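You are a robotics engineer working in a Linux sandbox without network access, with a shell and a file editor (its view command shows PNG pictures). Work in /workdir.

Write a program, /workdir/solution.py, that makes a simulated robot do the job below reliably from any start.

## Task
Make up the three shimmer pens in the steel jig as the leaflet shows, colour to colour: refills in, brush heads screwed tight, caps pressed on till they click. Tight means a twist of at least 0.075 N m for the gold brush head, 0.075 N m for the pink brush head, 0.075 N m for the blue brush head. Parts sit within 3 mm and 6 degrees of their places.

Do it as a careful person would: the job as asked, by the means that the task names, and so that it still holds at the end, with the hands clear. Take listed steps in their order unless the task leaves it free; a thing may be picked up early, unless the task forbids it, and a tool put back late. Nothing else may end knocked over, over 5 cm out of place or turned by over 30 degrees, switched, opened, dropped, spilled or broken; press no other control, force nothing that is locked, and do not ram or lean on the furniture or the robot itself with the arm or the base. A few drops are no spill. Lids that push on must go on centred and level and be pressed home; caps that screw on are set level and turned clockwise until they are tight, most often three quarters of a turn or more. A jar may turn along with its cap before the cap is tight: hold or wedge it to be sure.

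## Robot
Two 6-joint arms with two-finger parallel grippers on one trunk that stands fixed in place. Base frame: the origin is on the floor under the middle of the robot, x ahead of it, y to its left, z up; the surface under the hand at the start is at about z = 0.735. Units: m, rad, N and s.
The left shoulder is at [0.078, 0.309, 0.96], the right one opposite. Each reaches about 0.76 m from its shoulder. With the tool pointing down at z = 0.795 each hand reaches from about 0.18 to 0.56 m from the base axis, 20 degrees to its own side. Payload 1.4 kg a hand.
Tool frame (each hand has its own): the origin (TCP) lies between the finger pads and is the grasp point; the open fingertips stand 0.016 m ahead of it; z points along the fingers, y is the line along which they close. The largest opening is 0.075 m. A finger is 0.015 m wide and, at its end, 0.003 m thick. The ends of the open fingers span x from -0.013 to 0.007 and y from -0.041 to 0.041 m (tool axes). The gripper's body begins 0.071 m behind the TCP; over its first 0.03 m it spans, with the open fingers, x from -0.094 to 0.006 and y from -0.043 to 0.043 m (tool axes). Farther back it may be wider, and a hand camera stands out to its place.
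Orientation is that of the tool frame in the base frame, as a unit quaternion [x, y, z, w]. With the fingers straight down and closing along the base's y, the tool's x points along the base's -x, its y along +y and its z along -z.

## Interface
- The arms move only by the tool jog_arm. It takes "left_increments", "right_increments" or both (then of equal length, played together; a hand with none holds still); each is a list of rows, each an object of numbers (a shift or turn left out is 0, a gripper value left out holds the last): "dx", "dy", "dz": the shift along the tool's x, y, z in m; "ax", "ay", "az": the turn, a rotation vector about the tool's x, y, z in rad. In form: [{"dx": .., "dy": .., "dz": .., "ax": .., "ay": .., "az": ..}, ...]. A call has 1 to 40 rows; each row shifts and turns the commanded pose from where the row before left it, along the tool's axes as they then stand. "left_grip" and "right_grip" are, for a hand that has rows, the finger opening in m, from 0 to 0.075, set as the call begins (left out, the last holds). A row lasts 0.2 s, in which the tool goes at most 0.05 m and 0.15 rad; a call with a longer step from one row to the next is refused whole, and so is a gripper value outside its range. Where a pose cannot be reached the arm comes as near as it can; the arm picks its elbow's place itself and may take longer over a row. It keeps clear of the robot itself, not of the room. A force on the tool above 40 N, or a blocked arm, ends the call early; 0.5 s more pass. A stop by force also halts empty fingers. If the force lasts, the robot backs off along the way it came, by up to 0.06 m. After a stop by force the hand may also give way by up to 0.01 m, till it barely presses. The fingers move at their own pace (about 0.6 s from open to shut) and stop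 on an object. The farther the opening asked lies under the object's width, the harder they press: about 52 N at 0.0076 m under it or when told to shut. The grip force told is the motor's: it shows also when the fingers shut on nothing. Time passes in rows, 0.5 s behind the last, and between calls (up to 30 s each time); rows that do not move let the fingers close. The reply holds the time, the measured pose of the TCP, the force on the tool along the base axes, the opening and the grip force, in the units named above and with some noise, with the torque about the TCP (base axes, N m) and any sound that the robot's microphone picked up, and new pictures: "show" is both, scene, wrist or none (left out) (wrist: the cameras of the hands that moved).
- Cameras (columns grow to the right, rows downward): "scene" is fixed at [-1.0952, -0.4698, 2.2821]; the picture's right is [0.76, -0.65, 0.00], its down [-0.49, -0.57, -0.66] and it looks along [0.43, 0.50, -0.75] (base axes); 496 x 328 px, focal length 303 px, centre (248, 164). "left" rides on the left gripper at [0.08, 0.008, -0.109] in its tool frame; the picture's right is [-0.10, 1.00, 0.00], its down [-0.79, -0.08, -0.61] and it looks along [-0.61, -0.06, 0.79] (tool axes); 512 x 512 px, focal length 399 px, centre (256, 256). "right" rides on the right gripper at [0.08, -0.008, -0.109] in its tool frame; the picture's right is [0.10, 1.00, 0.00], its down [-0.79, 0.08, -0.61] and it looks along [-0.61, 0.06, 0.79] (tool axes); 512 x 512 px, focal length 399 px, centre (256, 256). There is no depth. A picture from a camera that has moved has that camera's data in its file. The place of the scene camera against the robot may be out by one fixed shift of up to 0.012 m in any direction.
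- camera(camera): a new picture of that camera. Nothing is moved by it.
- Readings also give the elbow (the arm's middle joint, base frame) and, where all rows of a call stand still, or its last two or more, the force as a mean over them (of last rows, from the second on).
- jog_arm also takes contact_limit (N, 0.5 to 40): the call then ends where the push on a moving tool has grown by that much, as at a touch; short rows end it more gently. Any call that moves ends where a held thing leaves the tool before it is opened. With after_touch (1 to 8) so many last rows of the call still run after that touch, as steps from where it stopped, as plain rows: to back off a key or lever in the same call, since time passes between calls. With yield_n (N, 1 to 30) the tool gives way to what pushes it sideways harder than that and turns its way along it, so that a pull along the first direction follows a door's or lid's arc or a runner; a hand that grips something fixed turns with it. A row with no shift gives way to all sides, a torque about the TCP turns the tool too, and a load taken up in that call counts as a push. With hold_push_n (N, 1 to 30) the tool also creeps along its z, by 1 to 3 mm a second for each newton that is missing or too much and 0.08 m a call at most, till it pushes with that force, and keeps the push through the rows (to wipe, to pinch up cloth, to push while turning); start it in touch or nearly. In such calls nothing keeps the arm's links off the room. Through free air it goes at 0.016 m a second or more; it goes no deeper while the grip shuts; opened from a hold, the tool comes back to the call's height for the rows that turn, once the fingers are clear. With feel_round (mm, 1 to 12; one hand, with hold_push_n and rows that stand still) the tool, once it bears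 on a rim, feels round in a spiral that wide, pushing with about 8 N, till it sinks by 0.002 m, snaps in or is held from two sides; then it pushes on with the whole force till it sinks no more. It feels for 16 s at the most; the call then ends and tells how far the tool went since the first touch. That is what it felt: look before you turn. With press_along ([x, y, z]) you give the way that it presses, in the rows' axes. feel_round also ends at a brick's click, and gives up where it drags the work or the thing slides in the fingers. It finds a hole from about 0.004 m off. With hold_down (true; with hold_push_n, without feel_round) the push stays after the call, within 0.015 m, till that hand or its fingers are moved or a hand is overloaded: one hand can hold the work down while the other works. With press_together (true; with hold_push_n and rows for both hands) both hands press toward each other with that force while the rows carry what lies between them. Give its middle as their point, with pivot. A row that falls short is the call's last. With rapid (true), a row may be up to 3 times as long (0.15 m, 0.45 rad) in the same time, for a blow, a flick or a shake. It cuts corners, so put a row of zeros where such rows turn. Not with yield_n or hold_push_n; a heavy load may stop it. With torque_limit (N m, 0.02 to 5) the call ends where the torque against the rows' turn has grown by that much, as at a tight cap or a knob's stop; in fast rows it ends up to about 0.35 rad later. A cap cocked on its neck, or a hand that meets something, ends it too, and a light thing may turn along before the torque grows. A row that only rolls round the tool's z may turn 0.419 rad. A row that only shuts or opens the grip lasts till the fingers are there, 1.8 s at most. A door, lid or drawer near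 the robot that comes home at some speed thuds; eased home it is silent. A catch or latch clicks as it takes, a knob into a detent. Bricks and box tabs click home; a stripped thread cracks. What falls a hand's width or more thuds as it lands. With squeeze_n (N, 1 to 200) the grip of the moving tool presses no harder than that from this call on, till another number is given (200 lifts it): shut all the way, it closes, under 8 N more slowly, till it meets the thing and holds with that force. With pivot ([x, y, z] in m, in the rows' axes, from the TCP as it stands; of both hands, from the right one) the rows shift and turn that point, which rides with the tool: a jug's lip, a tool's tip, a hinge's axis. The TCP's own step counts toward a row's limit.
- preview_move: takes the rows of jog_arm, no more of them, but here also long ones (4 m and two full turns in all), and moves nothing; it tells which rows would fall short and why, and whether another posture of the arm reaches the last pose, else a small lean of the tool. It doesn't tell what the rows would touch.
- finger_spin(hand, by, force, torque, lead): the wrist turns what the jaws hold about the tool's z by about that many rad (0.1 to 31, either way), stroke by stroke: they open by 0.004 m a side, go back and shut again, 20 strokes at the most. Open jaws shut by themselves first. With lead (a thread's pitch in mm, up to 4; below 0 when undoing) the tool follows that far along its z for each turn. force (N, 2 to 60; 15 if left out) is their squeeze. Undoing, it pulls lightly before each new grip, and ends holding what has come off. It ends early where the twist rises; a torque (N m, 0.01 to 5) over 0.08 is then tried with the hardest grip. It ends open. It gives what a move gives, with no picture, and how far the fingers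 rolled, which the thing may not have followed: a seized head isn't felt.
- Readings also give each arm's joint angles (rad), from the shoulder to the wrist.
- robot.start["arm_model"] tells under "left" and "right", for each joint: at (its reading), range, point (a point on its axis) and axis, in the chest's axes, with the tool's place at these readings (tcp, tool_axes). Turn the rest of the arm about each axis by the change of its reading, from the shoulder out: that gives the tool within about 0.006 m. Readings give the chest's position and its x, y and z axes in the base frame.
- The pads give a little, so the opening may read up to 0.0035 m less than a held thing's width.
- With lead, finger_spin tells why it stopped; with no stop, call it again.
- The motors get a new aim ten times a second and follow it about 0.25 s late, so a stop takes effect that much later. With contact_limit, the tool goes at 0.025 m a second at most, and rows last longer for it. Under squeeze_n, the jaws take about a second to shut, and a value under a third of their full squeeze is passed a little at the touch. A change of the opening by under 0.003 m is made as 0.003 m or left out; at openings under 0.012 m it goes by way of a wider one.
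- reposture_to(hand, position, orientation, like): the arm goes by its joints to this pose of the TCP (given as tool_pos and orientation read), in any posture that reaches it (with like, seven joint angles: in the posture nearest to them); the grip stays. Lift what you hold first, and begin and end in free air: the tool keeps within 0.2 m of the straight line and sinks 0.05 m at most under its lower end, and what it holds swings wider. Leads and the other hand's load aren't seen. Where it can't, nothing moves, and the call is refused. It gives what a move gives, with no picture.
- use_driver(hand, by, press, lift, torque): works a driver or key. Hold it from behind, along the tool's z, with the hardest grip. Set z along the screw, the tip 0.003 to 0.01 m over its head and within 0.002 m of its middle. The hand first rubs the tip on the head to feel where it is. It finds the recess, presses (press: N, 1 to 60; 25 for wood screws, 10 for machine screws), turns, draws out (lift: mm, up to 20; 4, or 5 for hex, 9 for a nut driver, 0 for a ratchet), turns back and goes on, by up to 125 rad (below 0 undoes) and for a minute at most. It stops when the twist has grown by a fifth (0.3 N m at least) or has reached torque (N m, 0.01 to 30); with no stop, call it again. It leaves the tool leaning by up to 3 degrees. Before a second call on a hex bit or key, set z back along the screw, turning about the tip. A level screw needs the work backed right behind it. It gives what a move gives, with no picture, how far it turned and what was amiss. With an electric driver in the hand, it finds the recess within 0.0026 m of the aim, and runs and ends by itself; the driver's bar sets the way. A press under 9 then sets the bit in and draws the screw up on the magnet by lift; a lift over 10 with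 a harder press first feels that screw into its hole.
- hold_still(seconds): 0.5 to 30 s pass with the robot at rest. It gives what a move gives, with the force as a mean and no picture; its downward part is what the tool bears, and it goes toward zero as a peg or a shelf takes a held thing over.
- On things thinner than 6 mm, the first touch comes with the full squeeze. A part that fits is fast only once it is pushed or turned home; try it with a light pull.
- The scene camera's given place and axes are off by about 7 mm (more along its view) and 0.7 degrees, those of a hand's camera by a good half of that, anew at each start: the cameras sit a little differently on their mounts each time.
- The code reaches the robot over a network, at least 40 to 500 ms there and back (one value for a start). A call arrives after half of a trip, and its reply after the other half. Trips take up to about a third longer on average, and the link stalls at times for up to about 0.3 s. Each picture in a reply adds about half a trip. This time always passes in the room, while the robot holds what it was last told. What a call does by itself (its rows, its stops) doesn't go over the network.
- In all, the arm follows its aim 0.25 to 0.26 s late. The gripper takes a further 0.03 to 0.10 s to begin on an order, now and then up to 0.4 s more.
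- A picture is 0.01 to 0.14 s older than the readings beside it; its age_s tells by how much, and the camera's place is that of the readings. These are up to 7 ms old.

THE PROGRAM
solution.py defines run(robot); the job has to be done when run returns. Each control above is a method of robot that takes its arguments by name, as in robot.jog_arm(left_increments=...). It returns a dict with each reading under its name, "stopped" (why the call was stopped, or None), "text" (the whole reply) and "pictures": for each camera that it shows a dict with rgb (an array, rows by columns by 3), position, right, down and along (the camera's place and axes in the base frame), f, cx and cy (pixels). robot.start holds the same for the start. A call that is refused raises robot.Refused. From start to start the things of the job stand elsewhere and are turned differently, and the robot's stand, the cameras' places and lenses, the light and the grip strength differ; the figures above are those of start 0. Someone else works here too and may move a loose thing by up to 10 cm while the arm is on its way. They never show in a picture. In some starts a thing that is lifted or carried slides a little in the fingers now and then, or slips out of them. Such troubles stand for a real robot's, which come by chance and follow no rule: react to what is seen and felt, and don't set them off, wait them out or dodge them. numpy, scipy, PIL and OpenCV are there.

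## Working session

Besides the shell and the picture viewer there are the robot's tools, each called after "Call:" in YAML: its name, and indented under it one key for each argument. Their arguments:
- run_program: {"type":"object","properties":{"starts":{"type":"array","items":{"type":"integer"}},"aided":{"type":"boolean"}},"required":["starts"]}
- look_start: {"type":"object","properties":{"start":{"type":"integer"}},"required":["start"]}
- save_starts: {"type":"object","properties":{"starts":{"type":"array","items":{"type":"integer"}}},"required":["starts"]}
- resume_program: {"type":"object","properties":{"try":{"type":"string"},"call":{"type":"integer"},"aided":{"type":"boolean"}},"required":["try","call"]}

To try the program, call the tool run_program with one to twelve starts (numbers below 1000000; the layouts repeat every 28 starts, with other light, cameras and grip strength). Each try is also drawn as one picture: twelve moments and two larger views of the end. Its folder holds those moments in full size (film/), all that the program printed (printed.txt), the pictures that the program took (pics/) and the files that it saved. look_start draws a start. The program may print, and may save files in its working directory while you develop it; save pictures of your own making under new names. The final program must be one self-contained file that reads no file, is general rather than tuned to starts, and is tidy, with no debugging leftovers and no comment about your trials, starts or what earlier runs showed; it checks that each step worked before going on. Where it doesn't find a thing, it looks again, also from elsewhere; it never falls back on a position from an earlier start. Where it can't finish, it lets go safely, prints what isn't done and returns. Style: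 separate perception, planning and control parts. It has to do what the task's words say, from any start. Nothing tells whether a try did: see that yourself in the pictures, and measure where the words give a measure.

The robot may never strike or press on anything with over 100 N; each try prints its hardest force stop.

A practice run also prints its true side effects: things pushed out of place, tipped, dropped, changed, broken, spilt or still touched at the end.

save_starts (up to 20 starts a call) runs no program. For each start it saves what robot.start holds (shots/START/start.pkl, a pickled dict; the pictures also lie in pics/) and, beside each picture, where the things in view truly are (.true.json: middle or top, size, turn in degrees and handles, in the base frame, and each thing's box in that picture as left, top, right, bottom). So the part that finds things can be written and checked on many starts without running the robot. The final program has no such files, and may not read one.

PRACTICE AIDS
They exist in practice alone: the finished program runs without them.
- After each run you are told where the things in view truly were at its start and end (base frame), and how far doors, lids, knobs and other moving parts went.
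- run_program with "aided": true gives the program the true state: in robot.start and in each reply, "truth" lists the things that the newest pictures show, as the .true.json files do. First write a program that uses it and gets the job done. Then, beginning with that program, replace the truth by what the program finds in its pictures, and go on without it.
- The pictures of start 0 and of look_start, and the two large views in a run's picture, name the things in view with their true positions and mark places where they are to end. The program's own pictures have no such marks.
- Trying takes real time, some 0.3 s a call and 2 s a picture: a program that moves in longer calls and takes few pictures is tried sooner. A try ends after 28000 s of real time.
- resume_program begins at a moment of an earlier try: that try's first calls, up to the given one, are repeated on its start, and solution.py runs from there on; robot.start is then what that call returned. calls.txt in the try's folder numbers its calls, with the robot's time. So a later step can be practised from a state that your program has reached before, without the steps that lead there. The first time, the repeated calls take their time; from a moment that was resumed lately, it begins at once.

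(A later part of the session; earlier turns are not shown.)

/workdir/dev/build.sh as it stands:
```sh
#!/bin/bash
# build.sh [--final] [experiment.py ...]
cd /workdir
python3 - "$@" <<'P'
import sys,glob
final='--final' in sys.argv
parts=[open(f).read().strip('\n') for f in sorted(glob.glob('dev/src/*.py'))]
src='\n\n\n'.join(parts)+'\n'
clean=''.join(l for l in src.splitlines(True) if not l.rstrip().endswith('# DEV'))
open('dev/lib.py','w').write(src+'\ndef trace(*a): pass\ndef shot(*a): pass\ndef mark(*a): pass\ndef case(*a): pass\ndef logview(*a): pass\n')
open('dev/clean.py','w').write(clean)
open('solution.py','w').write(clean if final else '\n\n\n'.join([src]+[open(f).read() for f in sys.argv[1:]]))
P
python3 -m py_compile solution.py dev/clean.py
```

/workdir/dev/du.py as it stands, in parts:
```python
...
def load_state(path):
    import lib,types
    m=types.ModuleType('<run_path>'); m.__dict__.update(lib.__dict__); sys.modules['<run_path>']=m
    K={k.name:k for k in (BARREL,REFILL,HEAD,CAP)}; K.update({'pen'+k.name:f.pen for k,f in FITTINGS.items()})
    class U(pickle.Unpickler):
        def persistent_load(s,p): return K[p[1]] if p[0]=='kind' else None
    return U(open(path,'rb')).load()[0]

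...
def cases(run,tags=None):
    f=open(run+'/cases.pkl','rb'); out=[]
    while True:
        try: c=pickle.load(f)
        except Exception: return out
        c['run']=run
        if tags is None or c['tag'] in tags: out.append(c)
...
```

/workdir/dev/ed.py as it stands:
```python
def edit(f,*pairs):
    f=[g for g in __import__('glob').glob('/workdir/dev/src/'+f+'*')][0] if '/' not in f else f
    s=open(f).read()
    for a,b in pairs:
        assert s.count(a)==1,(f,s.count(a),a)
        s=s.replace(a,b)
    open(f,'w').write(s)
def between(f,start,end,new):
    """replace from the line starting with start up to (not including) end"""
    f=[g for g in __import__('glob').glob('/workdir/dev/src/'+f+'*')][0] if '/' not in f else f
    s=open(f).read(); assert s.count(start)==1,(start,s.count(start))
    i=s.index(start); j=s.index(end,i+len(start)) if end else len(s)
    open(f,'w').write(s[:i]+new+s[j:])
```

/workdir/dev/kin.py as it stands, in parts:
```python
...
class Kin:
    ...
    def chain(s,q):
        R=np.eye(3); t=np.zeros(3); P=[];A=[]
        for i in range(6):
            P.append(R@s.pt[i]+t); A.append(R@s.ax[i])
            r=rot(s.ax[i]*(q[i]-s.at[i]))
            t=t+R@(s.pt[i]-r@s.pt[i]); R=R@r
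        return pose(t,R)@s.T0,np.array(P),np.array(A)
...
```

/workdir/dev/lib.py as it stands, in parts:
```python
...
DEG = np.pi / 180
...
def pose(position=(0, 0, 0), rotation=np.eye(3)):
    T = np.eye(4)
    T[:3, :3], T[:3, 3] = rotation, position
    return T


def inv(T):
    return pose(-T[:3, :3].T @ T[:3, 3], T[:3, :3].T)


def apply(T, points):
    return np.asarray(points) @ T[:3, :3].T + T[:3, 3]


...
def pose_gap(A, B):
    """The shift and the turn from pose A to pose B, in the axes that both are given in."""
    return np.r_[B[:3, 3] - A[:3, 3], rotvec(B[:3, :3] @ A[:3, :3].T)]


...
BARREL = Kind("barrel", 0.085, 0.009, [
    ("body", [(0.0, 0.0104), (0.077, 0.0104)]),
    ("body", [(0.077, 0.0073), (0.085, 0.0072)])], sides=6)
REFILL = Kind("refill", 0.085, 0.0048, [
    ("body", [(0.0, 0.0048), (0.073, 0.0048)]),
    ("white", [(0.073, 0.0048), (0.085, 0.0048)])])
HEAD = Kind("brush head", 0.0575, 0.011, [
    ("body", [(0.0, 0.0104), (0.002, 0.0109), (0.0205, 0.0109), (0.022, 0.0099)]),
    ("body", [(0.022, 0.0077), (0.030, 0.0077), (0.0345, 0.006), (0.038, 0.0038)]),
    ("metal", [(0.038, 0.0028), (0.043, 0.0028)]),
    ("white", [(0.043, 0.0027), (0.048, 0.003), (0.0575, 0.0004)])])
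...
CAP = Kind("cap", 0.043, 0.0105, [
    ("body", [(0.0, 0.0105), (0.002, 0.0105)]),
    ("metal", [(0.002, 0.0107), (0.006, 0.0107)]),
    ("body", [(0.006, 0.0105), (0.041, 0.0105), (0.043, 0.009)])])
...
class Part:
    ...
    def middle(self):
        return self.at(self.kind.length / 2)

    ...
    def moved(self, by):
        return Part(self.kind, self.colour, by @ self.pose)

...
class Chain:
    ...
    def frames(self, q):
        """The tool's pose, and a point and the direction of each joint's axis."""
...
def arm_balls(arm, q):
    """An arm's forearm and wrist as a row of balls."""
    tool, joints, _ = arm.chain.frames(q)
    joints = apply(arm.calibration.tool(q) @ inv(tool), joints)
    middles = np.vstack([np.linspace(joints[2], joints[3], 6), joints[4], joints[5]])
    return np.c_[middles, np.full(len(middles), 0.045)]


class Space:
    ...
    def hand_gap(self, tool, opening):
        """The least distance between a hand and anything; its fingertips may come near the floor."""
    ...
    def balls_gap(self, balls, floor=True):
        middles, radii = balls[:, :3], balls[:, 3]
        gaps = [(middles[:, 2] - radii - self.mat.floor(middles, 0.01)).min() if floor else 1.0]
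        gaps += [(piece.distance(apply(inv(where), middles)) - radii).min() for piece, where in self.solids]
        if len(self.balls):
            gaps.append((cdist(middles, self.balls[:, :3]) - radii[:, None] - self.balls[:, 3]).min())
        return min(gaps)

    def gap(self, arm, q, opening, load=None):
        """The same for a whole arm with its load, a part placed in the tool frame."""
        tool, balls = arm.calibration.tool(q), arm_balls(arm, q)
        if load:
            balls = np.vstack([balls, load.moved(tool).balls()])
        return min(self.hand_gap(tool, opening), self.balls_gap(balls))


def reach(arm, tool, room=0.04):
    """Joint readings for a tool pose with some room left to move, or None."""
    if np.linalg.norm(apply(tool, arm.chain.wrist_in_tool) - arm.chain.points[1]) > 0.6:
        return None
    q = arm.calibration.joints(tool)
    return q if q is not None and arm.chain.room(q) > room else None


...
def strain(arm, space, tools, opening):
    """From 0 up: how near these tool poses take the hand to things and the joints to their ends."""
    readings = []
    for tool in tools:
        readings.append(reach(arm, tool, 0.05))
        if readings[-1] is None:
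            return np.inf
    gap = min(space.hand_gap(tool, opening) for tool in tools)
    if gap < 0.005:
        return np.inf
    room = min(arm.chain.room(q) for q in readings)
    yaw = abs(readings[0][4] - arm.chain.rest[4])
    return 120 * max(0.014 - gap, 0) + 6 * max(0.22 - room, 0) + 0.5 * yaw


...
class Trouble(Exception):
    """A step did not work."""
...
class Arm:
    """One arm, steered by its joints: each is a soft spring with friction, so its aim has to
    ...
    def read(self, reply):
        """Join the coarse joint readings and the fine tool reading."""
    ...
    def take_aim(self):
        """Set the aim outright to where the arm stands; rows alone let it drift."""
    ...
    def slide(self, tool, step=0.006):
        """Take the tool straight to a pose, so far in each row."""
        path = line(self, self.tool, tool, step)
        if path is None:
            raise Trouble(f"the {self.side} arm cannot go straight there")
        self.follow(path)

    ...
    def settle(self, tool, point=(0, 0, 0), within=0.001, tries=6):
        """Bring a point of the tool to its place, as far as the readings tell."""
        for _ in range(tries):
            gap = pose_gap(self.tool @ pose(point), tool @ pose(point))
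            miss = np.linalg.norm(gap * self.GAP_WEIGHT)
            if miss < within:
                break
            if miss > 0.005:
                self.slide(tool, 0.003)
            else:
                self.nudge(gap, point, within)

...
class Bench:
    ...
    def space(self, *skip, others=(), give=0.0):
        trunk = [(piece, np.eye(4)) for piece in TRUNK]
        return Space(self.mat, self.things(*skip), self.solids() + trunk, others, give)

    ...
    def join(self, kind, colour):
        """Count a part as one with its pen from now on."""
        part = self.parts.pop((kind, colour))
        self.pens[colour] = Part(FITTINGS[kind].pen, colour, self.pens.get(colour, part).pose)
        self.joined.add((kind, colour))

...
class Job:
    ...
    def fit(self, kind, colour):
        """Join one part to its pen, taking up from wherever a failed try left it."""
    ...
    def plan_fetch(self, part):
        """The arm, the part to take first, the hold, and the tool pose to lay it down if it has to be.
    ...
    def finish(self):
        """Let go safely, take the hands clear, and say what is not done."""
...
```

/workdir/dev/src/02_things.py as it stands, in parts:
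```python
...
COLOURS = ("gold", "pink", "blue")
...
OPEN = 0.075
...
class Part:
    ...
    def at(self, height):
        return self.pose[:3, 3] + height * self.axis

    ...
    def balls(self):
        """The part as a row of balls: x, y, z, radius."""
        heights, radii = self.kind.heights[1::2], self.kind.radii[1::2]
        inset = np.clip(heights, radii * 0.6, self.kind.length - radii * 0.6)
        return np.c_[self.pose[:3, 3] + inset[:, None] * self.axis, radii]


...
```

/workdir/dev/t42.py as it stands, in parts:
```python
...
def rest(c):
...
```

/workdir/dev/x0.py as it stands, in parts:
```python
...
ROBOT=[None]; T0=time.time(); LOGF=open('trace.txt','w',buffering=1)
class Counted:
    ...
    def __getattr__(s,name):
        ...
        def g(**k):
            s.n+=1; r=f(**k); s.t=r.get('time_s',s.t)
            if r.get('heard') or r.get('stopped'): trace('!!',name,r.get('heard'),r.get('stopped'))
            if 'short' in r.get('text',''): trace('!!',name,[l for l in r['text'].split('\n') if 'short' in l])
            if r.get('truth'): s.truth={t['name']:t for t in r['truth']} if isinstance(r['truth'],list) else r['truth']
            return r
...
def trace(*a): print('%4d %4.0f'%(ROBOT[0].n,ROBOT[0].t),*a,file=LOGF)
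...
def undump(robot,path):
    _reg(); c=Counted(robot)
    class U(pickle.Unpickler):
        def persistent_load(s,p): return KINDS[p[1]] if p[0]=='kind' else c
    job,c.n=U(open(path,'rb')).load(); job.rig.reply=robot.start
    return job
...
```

```bash
cd /workdir/dev; sed -n 1,79p src/03_kinematics.py; python -c "
from du import *
job=load_state('/workdir/runs/033_start52/state_head_blue.pkl'); print(job.rig.right.chain.limits.T)
for run,call in (('033_start52',1087),('033_start52',1118),('033_start50',2581)):
    for c in cases('/workdir/runs/'+run,('take',)):
        if c['call']==call: print(c['views'][0]['q'])
"
```

```text
# ======================================================================================
# Arm models: as the motors read it, and as it truly stands
# ======================================================================================

JOINTS = [0, 1, 3, 4, 5, 6]
STIFFNESS = np.array([80.0, 80.0, 80.0, 10.0, 10.0, 10.0])


class Chain:
    """An arm by its readings: a base yaw, three parallel pitch joints, a wrist yaw and a roll."""

    def __init__(self, model, chest):
        self.rest = np.array(model["at"])[JOINTS]
        self.limits = np.array(model["range"])[JOINTS]
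        self.points = np.array(model["point"])[JOINTS] + chest
        self.axes = unit(np.array(model["axis"])[JOINTS])
        axes = Rotation.from_matrix(np.array(model["tool_axes"]).T).as_matrix()
        self.rest_tool = pose(np.array(model["tcp"]) + chest, axes)
        yaw, roll = self.axes[4:]
        self.wrist = self.points[5] + roll * ((self.points[4] - self.points[5]) @ roll)
        self.wrist_in_tool = apply(inv(self.rest_tool), self.wrist)
        self.outward = np.cross(self.axes[1], Z)
        self.upper = self._planar(self.points[2] - self.points[1])
        self.fore = self._planar(self.points[3] - self.points[2])
        self.yaw_terms = self.axes[1] @ roll, self.axes[1] @ np.cross(yaw, roll)

    def _planar(self, v):
        return complex(v[2], v @ self.outward)

    def frames(self, q):
        """The tool's pose, and a point and the direction of each joint's axis."""
        R, t, points, axes = np.eye(3), np.zeros(3), [], []
        for point, axis, turn in zip(self.points, self.axes, q - self.rest):
            points.append(R @ point + t)
            axes.append(R @ axis)
            R = R @ rot(axis * turn)
            t = points[-1] - R @ point
        return pose(t, R) @ self.rest_tool, np.array(points), np.array(axes)

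    def forward(self, q):
        return self.frames(q)[0]

    def jacobian(self, q, point=(0, 0, 0)):
        """Of a point given in the tool frame: three rows of shift, three of turn."""
        tool, points, axes = self.frames(q)
        return np.vstack([np.cross(axes, apply(tool, point) - points).T, axes.T])

    def inverse(self, tool):
        """The elbow-up joint angles for a tool pose, or None out of reach."""
        pitch_axis, yaw_axis, roll_axis = self.axes[1], self.axes[4], self.axes[5]
        wrist = apply(tool, self.wrist_in_tool) - self.points[0]
        base = wrap(azimuth(wrist) - azimuth(self.outward))
        back = rot(-base * Z)
        R = back @ tool[:3, :3] @ self.rest_tool[:3, :3].T
        v = R @ roll_axis
        a, b = self.yaw_terms
        yaw = np.arcsin(np.clip(pitch_axis @ v / np.hypot(a, b) * np.sign(b), -1, 1)) - np.arctan(a / b)
        yawed = rot(yaw * yaw_axis)
        pitch = np.angle(self._planar(v) / self._planar(yawed @ roll_axis))
        pitched = rot(pitch * pitch_axis)
        w = yawed.T @ pitched.T @ R @ yaw_axis
        roll = np.arctan2(np.cross(yaw_axis, w) @ roll_axis, yaw_axis @ w)
        reach = self._planar(back @ wrist + self.points[0] - self.points[1]
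                             - pitched @ (self.wrist - self.points[3]))
        cosine = (abs(reach) ** 2 - abs(self.upper) ** 2 - abs(self.fore) ** 2) / (
            2 * abs(self.upper) * abs(self.fore))
        if abs(cosine) >= 1:
            return None
        elbow = np.arccos(cosine) - np.angle(self.fore / self.upper)
        shoulder = np.angle(reach / (self.upper + self.fore * np.exp(1j * elbow)))
        q = self.rest + [base * self.axes[0][2], shoulder, elbow, pitch - shoulder - elbow, yaw, roll]
        q[[3, 5]] = wrap(q[[3, 5]])
        return q

    def room(self, q):
        """The least angle left to a joint's end, a stretched elbow or a wrist turned square."""
        bend = q[2] - self.rest[2] + np.angle(self.fore / self.upper)
        ends = np.minimum(q - self.limits[:, 0], self.limits[:, 1] - q)
        return min(ends.min(), (bend - 0.2) / 2, ends[4] - 0.3)
[[-2.58 -1.54  0.03 -1.54  0.03 -2.06]
 [ 3.02  2.06  3.05  1.54  3.11  2.06]]
[ 0.36  0.81  1.68  0.88  2.04 -1.09]
[ 0.35  0.79  1.73  0.85  2.05 -1.09]
[ 0.34  0.85  1.59  0.97  2.01 -0.94]
```

```bash
cd /workdir; cat > solution.py <<'E'
def run(robot):
    print(robot.start['text'])
    r=robot.camera(camera='right')
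E
```

```text
(no output)
```

Call:
resume_program:
  try: "033_start52"
  call: 1100

```text
start 52: the program ran to its end; ended at 1921 s after 1 calls; force stops 0; side effects: pen blue head is still touched; picture: runs/035_start52/film.png
truly, at the start (base frame, m): gold pen barrel middle [0.47, 0.15, 0.783], turned -90.0 degrees; pink pen barrel middle [0.47, 0.095, 0.783], turned -90.0 degrees; blue pen barrel middle [0.47, 0.205, 0.783], turned -90.0 degrees; gold brush head middle [0.41, -0.28, 0.752], turned -155.0 degrees; gold pen cap middle [0.668, -0.289, 0.752], turned 119.0 degrees; pink brush head middle [0.501, -0.202, 0.752], turned -151.0 degrees; pink pen cap middle [0.611, -0.317, 0.752], turned 19.0 degrees; blue brush head middle [0.459, -0.464, 0.743], turned 92.0 degrees; blue pen cap middle [0.568, -0.201, 0.752], turned 22.0 degrees; steel pen jig middle [0.505, -0.07, 0.756], turned -90.0 degrees; green project board middle [0.555, -0.07, 0.749], turned -90.0 degrees
truly, at the end (base frame, m): gold pen barrel middle [0.505, -0.01, 0.791], turned -153.0 degrees; gold pen cap middle [0.416, -0.308, 0.751], turned -5.0 degrees; pink pen cap middle [0.613, -0.318, 0.752], turned -24.0 degrees; blue pen cap middle [0.57, -0.202, 0.752], turned -21.0 degrees; steel pen jig middle [0.505, -0.07, 0.756], turned -90.0 degrees; green project board middle [0.555, -0.07, 0.749], turned -90.0 degrees
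time_s: 1920.0
left_tool_pos: [0.3709, 0.269, 1.0069]
left_orientation: [0.051, 0.991, -0.004, 0.121]
left_ft_force: [-0.4, 0.0, -0.6]
left_ft_torque: [-0.02, 0.01, 0.02]
left_gripper_width: 0.0746
left_gripper_force: 0.1
left_joint angles: [0.103, 0.101, 0.0, 1.599, 1.199, 1.576, 0.0]
left_elbow: [0.1058, 0.2951, 1.2231]
right_tool_pos: [0.4216, -0.2923, 0.7662]
right_orientation: [-0.666, 0.703, -0.182, -0.171]
right_ft_force: [-3.6, 1.6, 6.2]
right_ft_torque: [0.06, 0.04, -0.02]
right_gripper_width: 0.0387
right_gripper_force: 0.0
right_joint angles: [0.335, 0.836, 0.0, 1.735, 0.749, 2.047, -1.138]
right_elbow: [0.2638, -0.2291, 1.137]
right joints allow a turn about the tool's z of: [3.316, -0.873]
the right forearm leant on something, up to 7 N
chest position: [-0.0001, 0.0001, 0.96]
chest axes: [[1.0, 0.0, 0.0002], [0.0, 1.0, 0.0], [-0.0002, 0.0, 1.0]]
```

```bash
cd /workdir/dev; cat > t52.py <<'E'
from du import *
job=load_state('/workdir/runs/033_start52/state_head_blue.pkl'); arm=job.rig.right; b=job.bench
q=np.array([0.335, 0.836, 1.735, 0.749, 2.047, -1.138])
tool,joints,axes=arm.chain.frames(q); fix=arm.calibration.tool(q)@inv(tool); joints=apply(fix,joints); axes=axes@fix[:3,:3].T
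print(joints*1e3); print(axes); print((fix@tool)[:3,3]*1e3)
pen=b.pens['blue']; print(pen.at(pen.kind.length)*1e3)
B=arm_balls(arm,q); print(cdist(B[:,:3],pen.balls()[:,:3]).min(1)*1e3)
print(b.space().gap(arm,q,0.039), b.space().balls_gap(B))
top=pen.at(pen.kind.length)
for i in (3,4,5):
    d=top-joints[i]; print(i,'along axis',d@axes[i]*1e3,'radial',np.linalg.norm(np.cross(d,axes[i]))*1e3)
print('in tool',apply(inv(fix@tool),top)*1e3, apply(inv(fix@tool),joints)*1e3)
E
python t52.py; ls ../runs/035_start52 ../runs/035_start52/film
```

```text
[[  47.46 -298.71  922.17]
 [  66.27 -290.64  962.86]
 [ 250.48 -219.25 1138.  ]
 [ 422.94 -163.38  962.59]
 [ 447.34 -157.29  882.49]
 [ 410.92 -188.2   859.61]]
[[-0.    0.03  1.  ]
 [-0.34  0.94 -0.03]
 [-0.34  0.94 -0.03]
 [-0.34  0.94 -0.03]
 [-0.93 -0.32  0.19]
 [ 0.01 -0.51 -0.86]]
[ 409.66 -293.09  769.58]
[ 490.09 -130.5   884.02]
[362.75 312.34 261.94 211.57 161.24 111.03  50.5   98.  ]
0.0033603825108655576 0.0033603825108655576
3 along axis 10.789013777964666 radial 107.92599294250442
4 along axis -48.05664572748893 radial 15.444774926370838
5 along axis -49.99864566792249 radial 87.71759312101791
in tool [ -84.91  -77.57 -181.03] [[ 100.56  356.85 -130.56]
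 [ 113.53  337.13 -169.51]
 [ 132.84  150.51 -355.28]
 [ -13.23  -14.19 -232.11]
 [ -60.61  -35.86 -166.28]
 [ -44.01    0.03 -131.04]]
../runs/035_start52:
calls.txt
film
film.png
pics
printed.txt
solution.py

../runs/035_start52/film:
00_1824s.png
01_1824s.png
02_1824s.png
03_1920s.png
04_1920s.png
05_1920s.png
06_1920s.png
07_1920s.png
08_1920s.png
09_1921s.png
10_1921s.png
11_1921s.png
```

View /workdir/runs/035_start52/film.png

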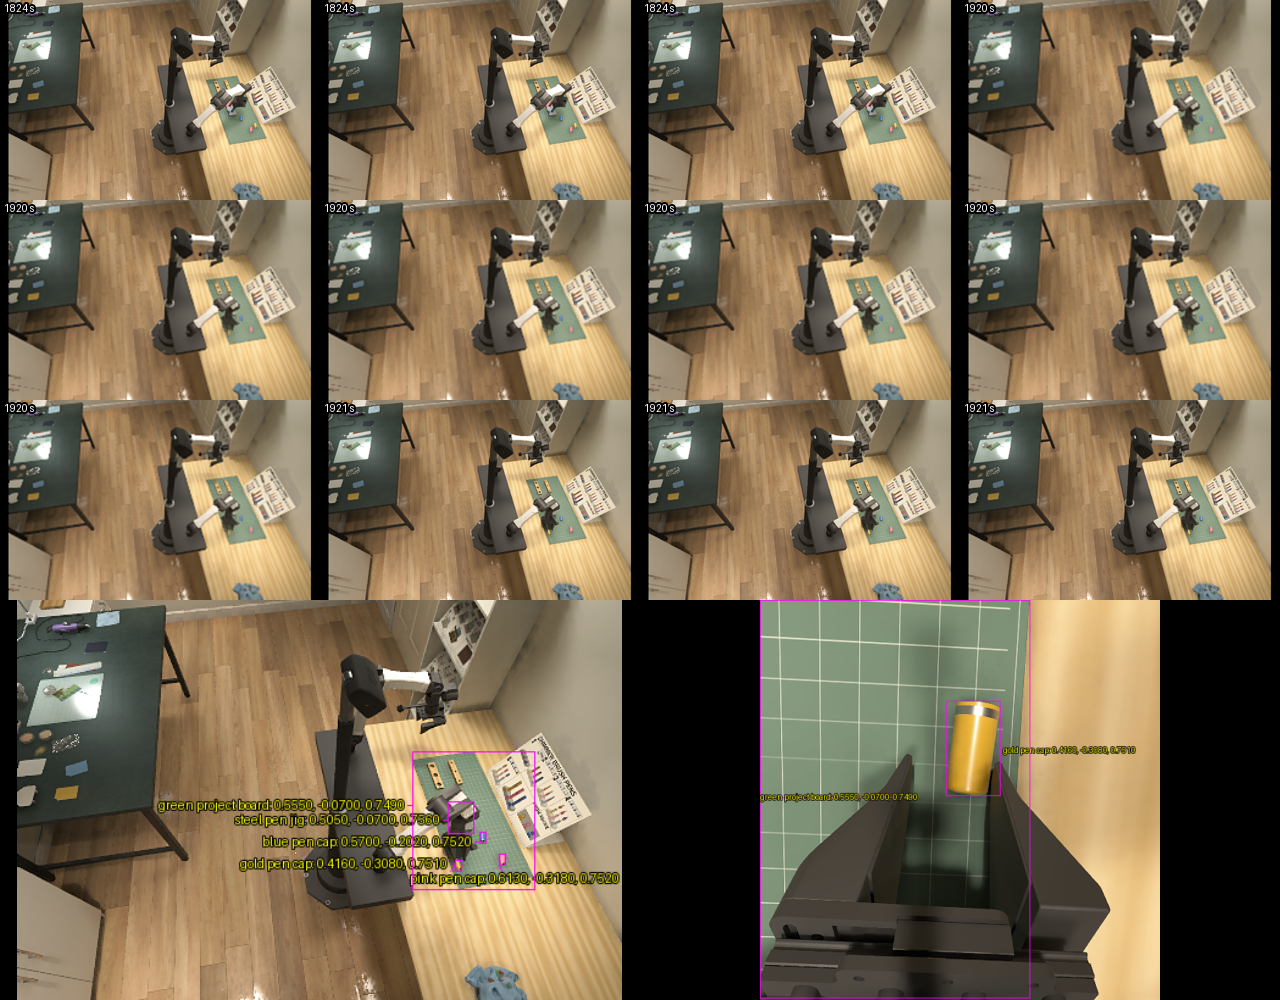

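```bash
cd /workdir/dev; cat > /tmp/e.py <<'E'
from ed import *
edit('05',("    gap = min(space.hand_gap(tool, opening) for tool in tools)\n    if gap < 0.005:\n",
"""    gap = min(space.hand_gap(tool, opening) for tool in tools)
    if gap >= 0.005:
        gap = min([gap] + [space.balls_gap(arm_balls(arm, q)) - 0.006 for q in readings])
    if gap < 0.005:
"""),
("    return np.c_[middles, np.full(len(middles), 0.045)]","    return np.c_[middles, [0.045] * 6 + [0.05, 0.045]]"),
("how near these tool poses take the hand to things","how near these tool poses take the arm to things"))
edit('07',("""        for _ in range(tries):
            gap = pose_gap(self.tool @ pose(point), tool @ pose(point))
            miss = np.linalg.norm(gap * self.GAP_WEIGHT)
            if miss < within:
                break
            if miss > 0.005:
                self.slide(tool, 0.003)
""","""        slides = 0
        for _ in range(tries):
            gap = pose_gap(self.tool @ pose(point), tool @ pose(point))
            miss = np.linalg.norm(gap * self.GAP_WEIGHT)
            if miss < within:
                break
            if miss > 0.005 and slides < 2:
                self.slide(tool, 0.003)
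                slides += 1
"""))
edit('/workdir/dev/x0.py',("if 'short' in r.get('text',''): trace('!!',name,[l for l in r['text'].split('\\n') if 'short' in l])",
"""odd=[l for l in r.get('text','').split('\\n') if l.strip() and not l.startswith(('time_s','left_','right_','chest ','left joints allow','right joints allow','heard'))]
            if odd and name!='camera': trace('!!',name,odd)"""))
E
PYTHONPATH=. python /tmp/e.py; grep -n -A3 "odd=" x0.py; cd ..; dev/build.sh --final; cat dev/t48.py
```

```text
12:            odd=[l for l in r.get('text','').split('\n') if l.strip() and not l.startswith(('time_s','left_','right_','chest ','left joints allow','right joints allow','heard'))]
13-            if odd and name!='camera': trace('!!',name,odd)
14-            if r.get('truth'): s.truth={t['name']:t for t in r['truth']} if isinstance(r['truth'],list) else r['truth']
15-            return r
from du import *
import time
for s in (13,10):
    job=load_state(f'/workdir/runs/032_start{s}/state_survey.pkl'); b=job.bench
    for k,c in ((BARREL,'blue'),(REFILL,'gold'),(BARREL,'gold')):
        part=b.parts[k,c]; arm,target,hold,laying=job.plan_fetch(part); t=time.time()
        tool=job.planner(arm,part).laying(hold.load,0.036,True)
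        print(s,part,'lean %.0f'%(hold.lean/DEG),None if tool is None else (hold.load.moved(tool).middle*1e3,hold.load.moved(tool).axis),'%.1fs'%(time.time()-t))
    # lying barrels / refills anywhere
    rng=np.random.default_rng(0); y0=b.jig.pose[1,3]
    for k in (BARREL,REFILL):
      for c in ('gold','blue'):
        old=b.parts[k,c]; res=[]
        for i in range(6):
            while True:
                p=np.r_[rng.uniform(0.38,0.62),y0+rng.uniform(-0.1,0.3),0]; p[2]=b.mat.floor(p)+k.radius; ax=heading(rng.uniform(0,6.3))
                part=Part(k,c,axis_pose(p-ax*k.length/2,ax))
                if b.space(old).balls_gap(part.balls(),False)>0.003: break
            b.parts[k,c]=part; t=time.time()
            try: arm,target,hold,laying=job.plan_fetch(part); res.append('%s%s %.0fs'%(arm.side[0],'D%.0f'%(hold.lean/DEG) if laying is None else 'R'+('' if target is part else 'x'),time.time()-t))
            except Trouble: res.append('NONE(%.0f,%.0f,%.0f) %.0fs'%(p[0]*1e3,(p[1]-y0)*1e3,azimuth(ax)/DEG,time.time()-t))
        b.parts[k,c]=old; print(s,k.name,c,res,flush=True)
```

```bash
cd /workdir/dev; cat > /tmp/e.py <<'E'
from ed import *
edit('07',("""        slides = 0
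""","""        before_slide = np.inf
"""),("""            if miss < within:
                break
            if miss > 0.005 and slides < 2:
                self.slide(tool, 0.003)
                slides += 1
""","""            if miss < within or miss > max(0.005, 0.8 * before_slide):
                break
            before_slide = miss if miss > 0.005 else np.inf
            if miss > 0.005:
                self.slide(tool, 0.003)
"""),('''as far as the readings tell."""''','''as far as the readings tell and nothing blocks it."""'''))
E
PYTHONPATH=. python /tmp/e.py; cd ..; dev/build.sh --final; cd dev; cat > t53.py <<'E'
from du import *
import lib,time,re
new=lib.strain
def old(arm, space, tools, opening):
    readings = []
    for tool in tools:
        readings.append(reach(arm, tool, 0.05))
        if readings[-1] is None: return np.inf
    gap = min(space.hand_gap(tool, opening) for tool in tools)
    if gap < 0.005: return np.inf
    room = min(arm.chain.room(q) for q in readings)
    return 120 * max(0.014 - gap, 0) + 6 * max(0.22 - room, 0) + 0.5 * abs(readings[0][4] - arm.chain.rest[4])
for s in sys.argv[1:]:
    run=f'/workdir/runs/033_start{s}'; names=re.findall(r'CHECKPOINT (\w+)',open(run+'/trace.txt').read()); out=[]
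    for a,n in zip(names,names[1:]):
        job=load_state(f'{run}/state_{a}.pkl'); b=job.bench; k={'rrel':BARREL,'fill':REFILL,'head':HEAD,'cap':CAP}[n.split('_')[0]]; c=n.split('_')[1]
        part=b.parts.get((k,c)); res=[]
        if part is None: continue
        for f in (old,new):
            lib.strain=f
            try: arm,target,hold,laying=job.plan_fetch(part); res.append('%s%s'%(arm.side[0],'D%.0f'%(hold.lean/DEG) if laying is None else 'R%.0f,%.0f'%tuple(hold.load.moved(laying).middle[:2]*100)+('' if target is part else 'x')))
            except Trouble: res.append('NONE')
        out.append(res[0] if res[0]==res[1] else n+':'+'>'.join(res))
    print(s,' '.join(out),flush=True)
E
export OMP_NUM_THREADS=1; python t53.py 28 29 30 42 48 49 > /tmp/a.txt & python t53.py 50 51 52 53 54 55 > /tmp/b.txt; wait; cat /tmp/a.txt /tmp/b.txt
```

```text
28 lD43 lD30 lD25 lD44 lD35 lD30 rR42,-37 rR42,-19 rD72 rR42,-29 rR42,-29 rR42,-33
29 lD35 lD25 lD20 lD38 lD30 lD24 rR40,-19 rD68 head_blue:rR40,-27>rR40,-29 rD62 rR40,-33 rR40,-29
30 lD26 lD20 lD10 lD29 lD25 lD15 rR44,-27 NONE rD77 cap_gold:rR40,-23>rR40,-25 rR40,-27 rR40,-25
42 lD18 lD10 lD10 lD25 lD19 lD15 rR40,-13 rR40,-13 rD57 rR40,-21 rR40,-21 rR40,-21
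48 lD26 lD20 lD10 lD29 lD25 lD20 rR40,-27 rD56 rR40,-27 rR40,-25 rR40,-25 rR40,-27
49 lD26 lD20 lD10 lD29 lD25 lD20 rR42,-21 rD61 rD77 rR42,-25 cap_pink:rD76>rR42,-25 rR42,-25
50 lD43 lD30 lD25 lD44 lD35 lD29 rR46,-31 rD60 rD70 rR42,-31
51 lD26 lD20 lD15 lD34 lD25 lD20 rD58 rD58 rD60 rR42,-27 rR42,-25 rR42,-23
52 lD39 lD30 lD20 lD44 lD35 lD25 rR40,-29 rR40,-31 rD78 rR40,-31 rR40,-31 rR40,-27
53 lD20 lD15 lD11 lD24 lD20 lD15 rR42,-23 rD78 rD58 rR42,-23 rR42,-23 rR42,-23
54 lD31 lD25 lD15 lD34 lD25 lD20 rR42,-27 rR42,-27 rR42,-27 rR42,-27 rR42,-27 rR42,-23
55 lD35 lD25 lD19 lD39 lD30 lD24 rD78 rD77 rD74 rR40,-29 rR40,-27 cap_blue:rR40,-29>rR40,-31
```

```bash
cd /workdir; cat > dev/e51.py <<'E'
def run(robot):
    job=undump(robot,'/workdir/runs/033_start50/state_head_gold.pkl')
    try: job.fit(HEAD,'pink')
    except BaseException: trace(traceback.format_exc())
    job.finish()
E
cat dev/x0.py dev/e51.py > dev/x1.py; dev/build.sh dev/x1.py
```

```text
(no output)
```

Call:
resume_program:
  try: "033_start50"
  call: 612

```text
start 50: the program ran to its end; ended at 1264 s after 224 calls; force stops 0; side effects: none; picture: runs/036_start50/film.png
truly, at the start (base frame, m): gold pen barrel middle [0.47, 0.15, 0.783], turned -90.0 degrees; gold shimmer refill middle [0.57, 0.095, 0.783], turned -90.0 degrees; pink pen barrel middle [0.47, 0.095, 0.783], turned -90.0 degrees; blue pen barrel middle [0.47, 0.205, 0.783], turned -90.0 degrees; gold pen cap middle [0.643, -0.236, 0.752], turned -129.0 degrees; pink brush head middle [0.399, -0.224, 0.752], turned -62.0 degrees; pink pen cap middle [0.617, -0.313, 0.752], turned 79.0 degrees; blue brush head middle [0.38, -0.356, 0.743], turned -86.0 degrees; blue pen cap middle [0.56, -0.257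, 0.752], turned -149.0 degrees; steel pen jig middle [0.505, -0.07, 0.756], turned -90.0 degrees; green project board middle [0.555, -0.07, 0.749], turned -90.0 degrees
truly, at the end (base frame, m): gold pen barrel middle [0.505, -0.01, 0.791], turned -95.0 degrees; pink pen barrel middle [0.505, -0.07, 0.791], turned -156.0 degrees; blue pen barrel middle [0.505, -0.13, 0.791], turned -150.0 degrees; blue shimmer refill middle [0.504, -0.131, 0.803], turned -119.0 degrees; gold brush head middle [0.505, -0.01, 0.856], turned -169.0 degrees; gold pen cap middle [0.64, -0.235, 0.751], turned 151.0 degrees; pink brush head middle [0.505, -0.07, 0.856], turned -56.0 degrees; pink pen cap middle [0.619, -0.313, 0.752], turned -2.0 degrees; blue brush head middle [0.38, -0.356, 0.743], turned -86.0 degrees; blue pen cap middle [0.561, -0.259, 0.752], turned -64.0 degrees; steel pen jig middle [0.505, -0.07, 0.756], turned -90.0 degrees; green project board middle [0.555, -0.07, 0.749], turned -90.0 degrees
Not done: the gold cap (not reached).
Not done: the pink cap (not reached).
Not done: the blue brush head (not reached).
Not done: the blue cap (not reached).
```

```bash
cd /workdir; grep -v "sight pen" runs/036_start50/trace.txt | cut -c1-200 | head -60
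```

```text
 620  894 options pink [[], []]
 628  905 options pink [[(0.48, [623.0, -301.0]), (0.44, [621.0, -320.0]), (0.37, [632.0, -327.0])], [(0.84, [625.0, -313.0]), (0.37, [626.0, -308.0])]]
 636  917 options pink [[(0.41, [622.0, -303.0])], [(0.61, [624.0, -314.0]), (0.41, [625.0, -308.0])]]
 636  917 scan [ 410.   -220.31  753.  ] 632 [np.True_, np.True_] None
 644  928 options pink [[(0.89, [271.0, -306.0]), (0.42, [258.0, -288.0]), (0.4, [259.0, -293.0])], [(0.49, [267.0, -301.0]), (0.38, [263.0, -295.0])]]
 644  928 scan [ 356.   -349.31  753.  ] 552 [np.True_, np.True_] [ 271.46 -306.04  745.09]
 652  939 options pink [[(0.89, [271.0, -306.0]), (0.43, [257.0, -291.0]), (0.41, [262.0, -287.0])], [(0.44, [267.0, -301.0]), (0.4, [264.0, -296.0])]]
 652  939 direct pink brush head right [ 271.3  -306.17  745.88] [ 0.57 -0.82  0.04] cost 0.00 lean 60 open 0.040 
 656  944  pre False support 0.87 presence 0.98 [-1.11 -0.86 -0.01  0.    0.03  6.98]
 658  947  slid [-0.93  1.33 -2.64 11.3   1.1  -2.86]
 660  949  settled [  0.02   0.52  -1.21   9.63 -10.11   9.87]
 661  952  width 0.0204
 677  978    gap [ 0.19 -0.49 -0.   -0.34 -0.   -0.2 ] height 2.4
 681  980    dipped [-1.17 -0.14 -4.56]
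 688  987    gap [-0.95  1.12 -0.   -0.   -0.   -0.  ] height 3.8
 691  988    gap [-0.55  0.47 -0.   -0.   -0.   -0.  ] height 3.4
 694  990    gap [-0.4   0.45 -0.   -0.   -0.18 -0.  ] height 3.5
 697  991    gap [-0.17 -0.19  0.73 -0.   -2.18 -0.  ] height 1.3
 701  994    dipped [ 0.01  0.   -1.56]
 701  994    MISSED
 713 1005    gap [-0.62 -0.83 -1.36 -0.56 -0.    0.  ] height 5.9
 716 1007    gap [ 0.16  0.34 -0.   -0.   -0.   -0.  ] height 4.4
 724 1014    dipped [-0.3   0.01 -3.7 ]
 724 1014   lowered, over release by -1.3
 729 1019  rest ['0.00', '0.99/133 dinf[ 0.74 -1.48  0.22]', '0.99/72 d0.65[ 0.37  0.25 -0.26]'] 0.86 245 [ 0.11  0.05 -0.08] [-0. -0.  1.]
 729 1019  work right lean 22 sweep 120
 736 1033  on pen True ['0.97', '0.93/54 d0.16[-0.04 -0.04 -0.04]'] 0.74 height 80.4
 754 1076   stroke idle 0.07 twist 0.02 turned 120
 765 1102   stroke idle 0.07 twist 0.01 turned 240
 775 1126   stroke idle 0.07 twist 0.01 turned 360
 786 1152   stroke idle 0.07 twist -0.00 turned 480
 795 1176   stroke idle 0.07 twist 0.02 turned 600
 807 1203   stroke idle 0.07 twist 0.05 turned 720
 818 1229   stroke idle 0.07 twist 0.21 turned 840
 828 1254   stroke idle 0.07 twist 0.19 turned 960
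 831 1256  on pen True ['0.98', '0.98/53 d0.19[-0.02  0.03 -0.03]'] 0.70 height 76.6
```

```bash
cd /workdir; awk '$1>=1040 && $1<=1090' runs/033_start28/trace.txt | cut -c1-170;  awk '$1>=1130 && $1<=1170' runs/033_start53/trace.txt | cut -c1-170; cat > dev/e52.py <<'E'
_send=Arm.send
INJ={}
def send(self,aims,opening=None,rests=0,**options):
    if not INJ:
        rng=INJ['rng']=np.random.default_rng(int(abs(ROBOT[0].start['left_joint angles'][0])*1e3+abs(ROBOT[0].start['pictures']['left']['f'])*1e3))
        for k in (BARREL,REFILL,HEAD,CAP): INJ[k]=[COLOURS[rng.integers(3)],rng.choice([0,2,2,2,4])]
    if self.holding and aims and INJ[self.load.kind][0]==self.load.colour:
        INJ[self.load.kind][1]-=1
        if INJ[self.load.kind][1]<0:
            INJ[self.load.kind][0]=None
            full=[self.aim]+aims; s=INJ['rng'].uniform(0.2,1)*len(aims); k=int(s); 
            _send(self,aims[:k]+[full[k]+(s-k)*(full[k+1]-full[k])])
            load,self.load=self.load,None
            trace('TROUBLE INJECT drop',load,'at',load.moved(self.tool).middle*1e3,load.moved(self.tool).axis)
            w=self.opening; _send(self,[],min(OPEN,w+0.012),3); _send(self,[],0.0,3); self.load=load; self.take_aim()
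            raise Trouble('the held thing left the tool (injected)')
    return _send(self,aims,opening,rests,**options)
Arm.send=send
E
cat dev/x0.py dev/e52.py > dev/x1.py; dev/build.sh dev/x1.py
```

```text
1040 1930  on pen True ['1.00', '0.96/52 d0.17[-0.01 -0.02  0.  ]'] 0.83 height 76.7
1040 1930 CHECKPOINT head_blue wall 1112 cpu 103
1048 1946 options gold [[(0.85, [619.0, -190.0]), (0.48, [620.0, -198.0])]]
1048 1946 relay gold cap right [ 618.77 -190.11  751.99] [-0.11 -0.99  0.02] cost 0.81 lean 28 open 0.061 [ 416.   -288.    752.52]
1052 1954  pre True support 0.88 presence 0.89 [-0.51  0.22 -0.    0.18 -0.05 -3.87]
1058 1963  settled [-0.77 -0.24 -0.55 15.23 11.65 12.61]
1059 1966  width 0.0425
1062 1973 !! jog_arm None stopped in row 9 (right hand): the held thing left the tool; the commanded pose is now the measured one
1063 1974 TROUBLE cap gold the right arm was stopped in row 9 (right hand): the held thing left the tool; the commanded pose is now the measured one
1072 1987 options gold [[(0.88, [487.0, -248.0]), (0.38, [488.0, -253.0])]]
1072 1987 direct gold cap right [ 486.77 -247.93  752.02] [ 0.09 -1.    0.  ] cost 0.00 lean 58 open 0.039 
1076 1994  pre True support 0.94 presence 0.48 [ 0.01  0.13 -0.    0.04  0.02  6.52]
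1081 2002  settled [ 0.21 -0.18 -1.24 11.84 -6.67 -1.52]
1082 2005  width 0.0204
1130 1877   stroke idle 0.07 twist 0.07 turned 720
1143 1906 !! jog_arm None stopped in row 14 (left hand): the held thing left the tool; the commanded pose is now the measured one
1144 1907 TROUBLE brush head blue the left arm was stopped in row 14 (left hand): the held thing left the tool; the commanded pose is now the measured one
1155 1922  rest ['0.89', '0.87/45 d0.35[-0.03 -0.11 -0.03]', '0.88/44 d0.27[-0.    0.03 -0.03]'] 0.83 207 [ 0.09 -0.03 -4.54] [-0.  0.  1.]
1155 1922  work left lean 22 sweep 120
1159 1931  on pen True ['0.95', '0.96/55 d0.18[-0.   -0.01 -0.01]'] 0.74 height 76.8
```

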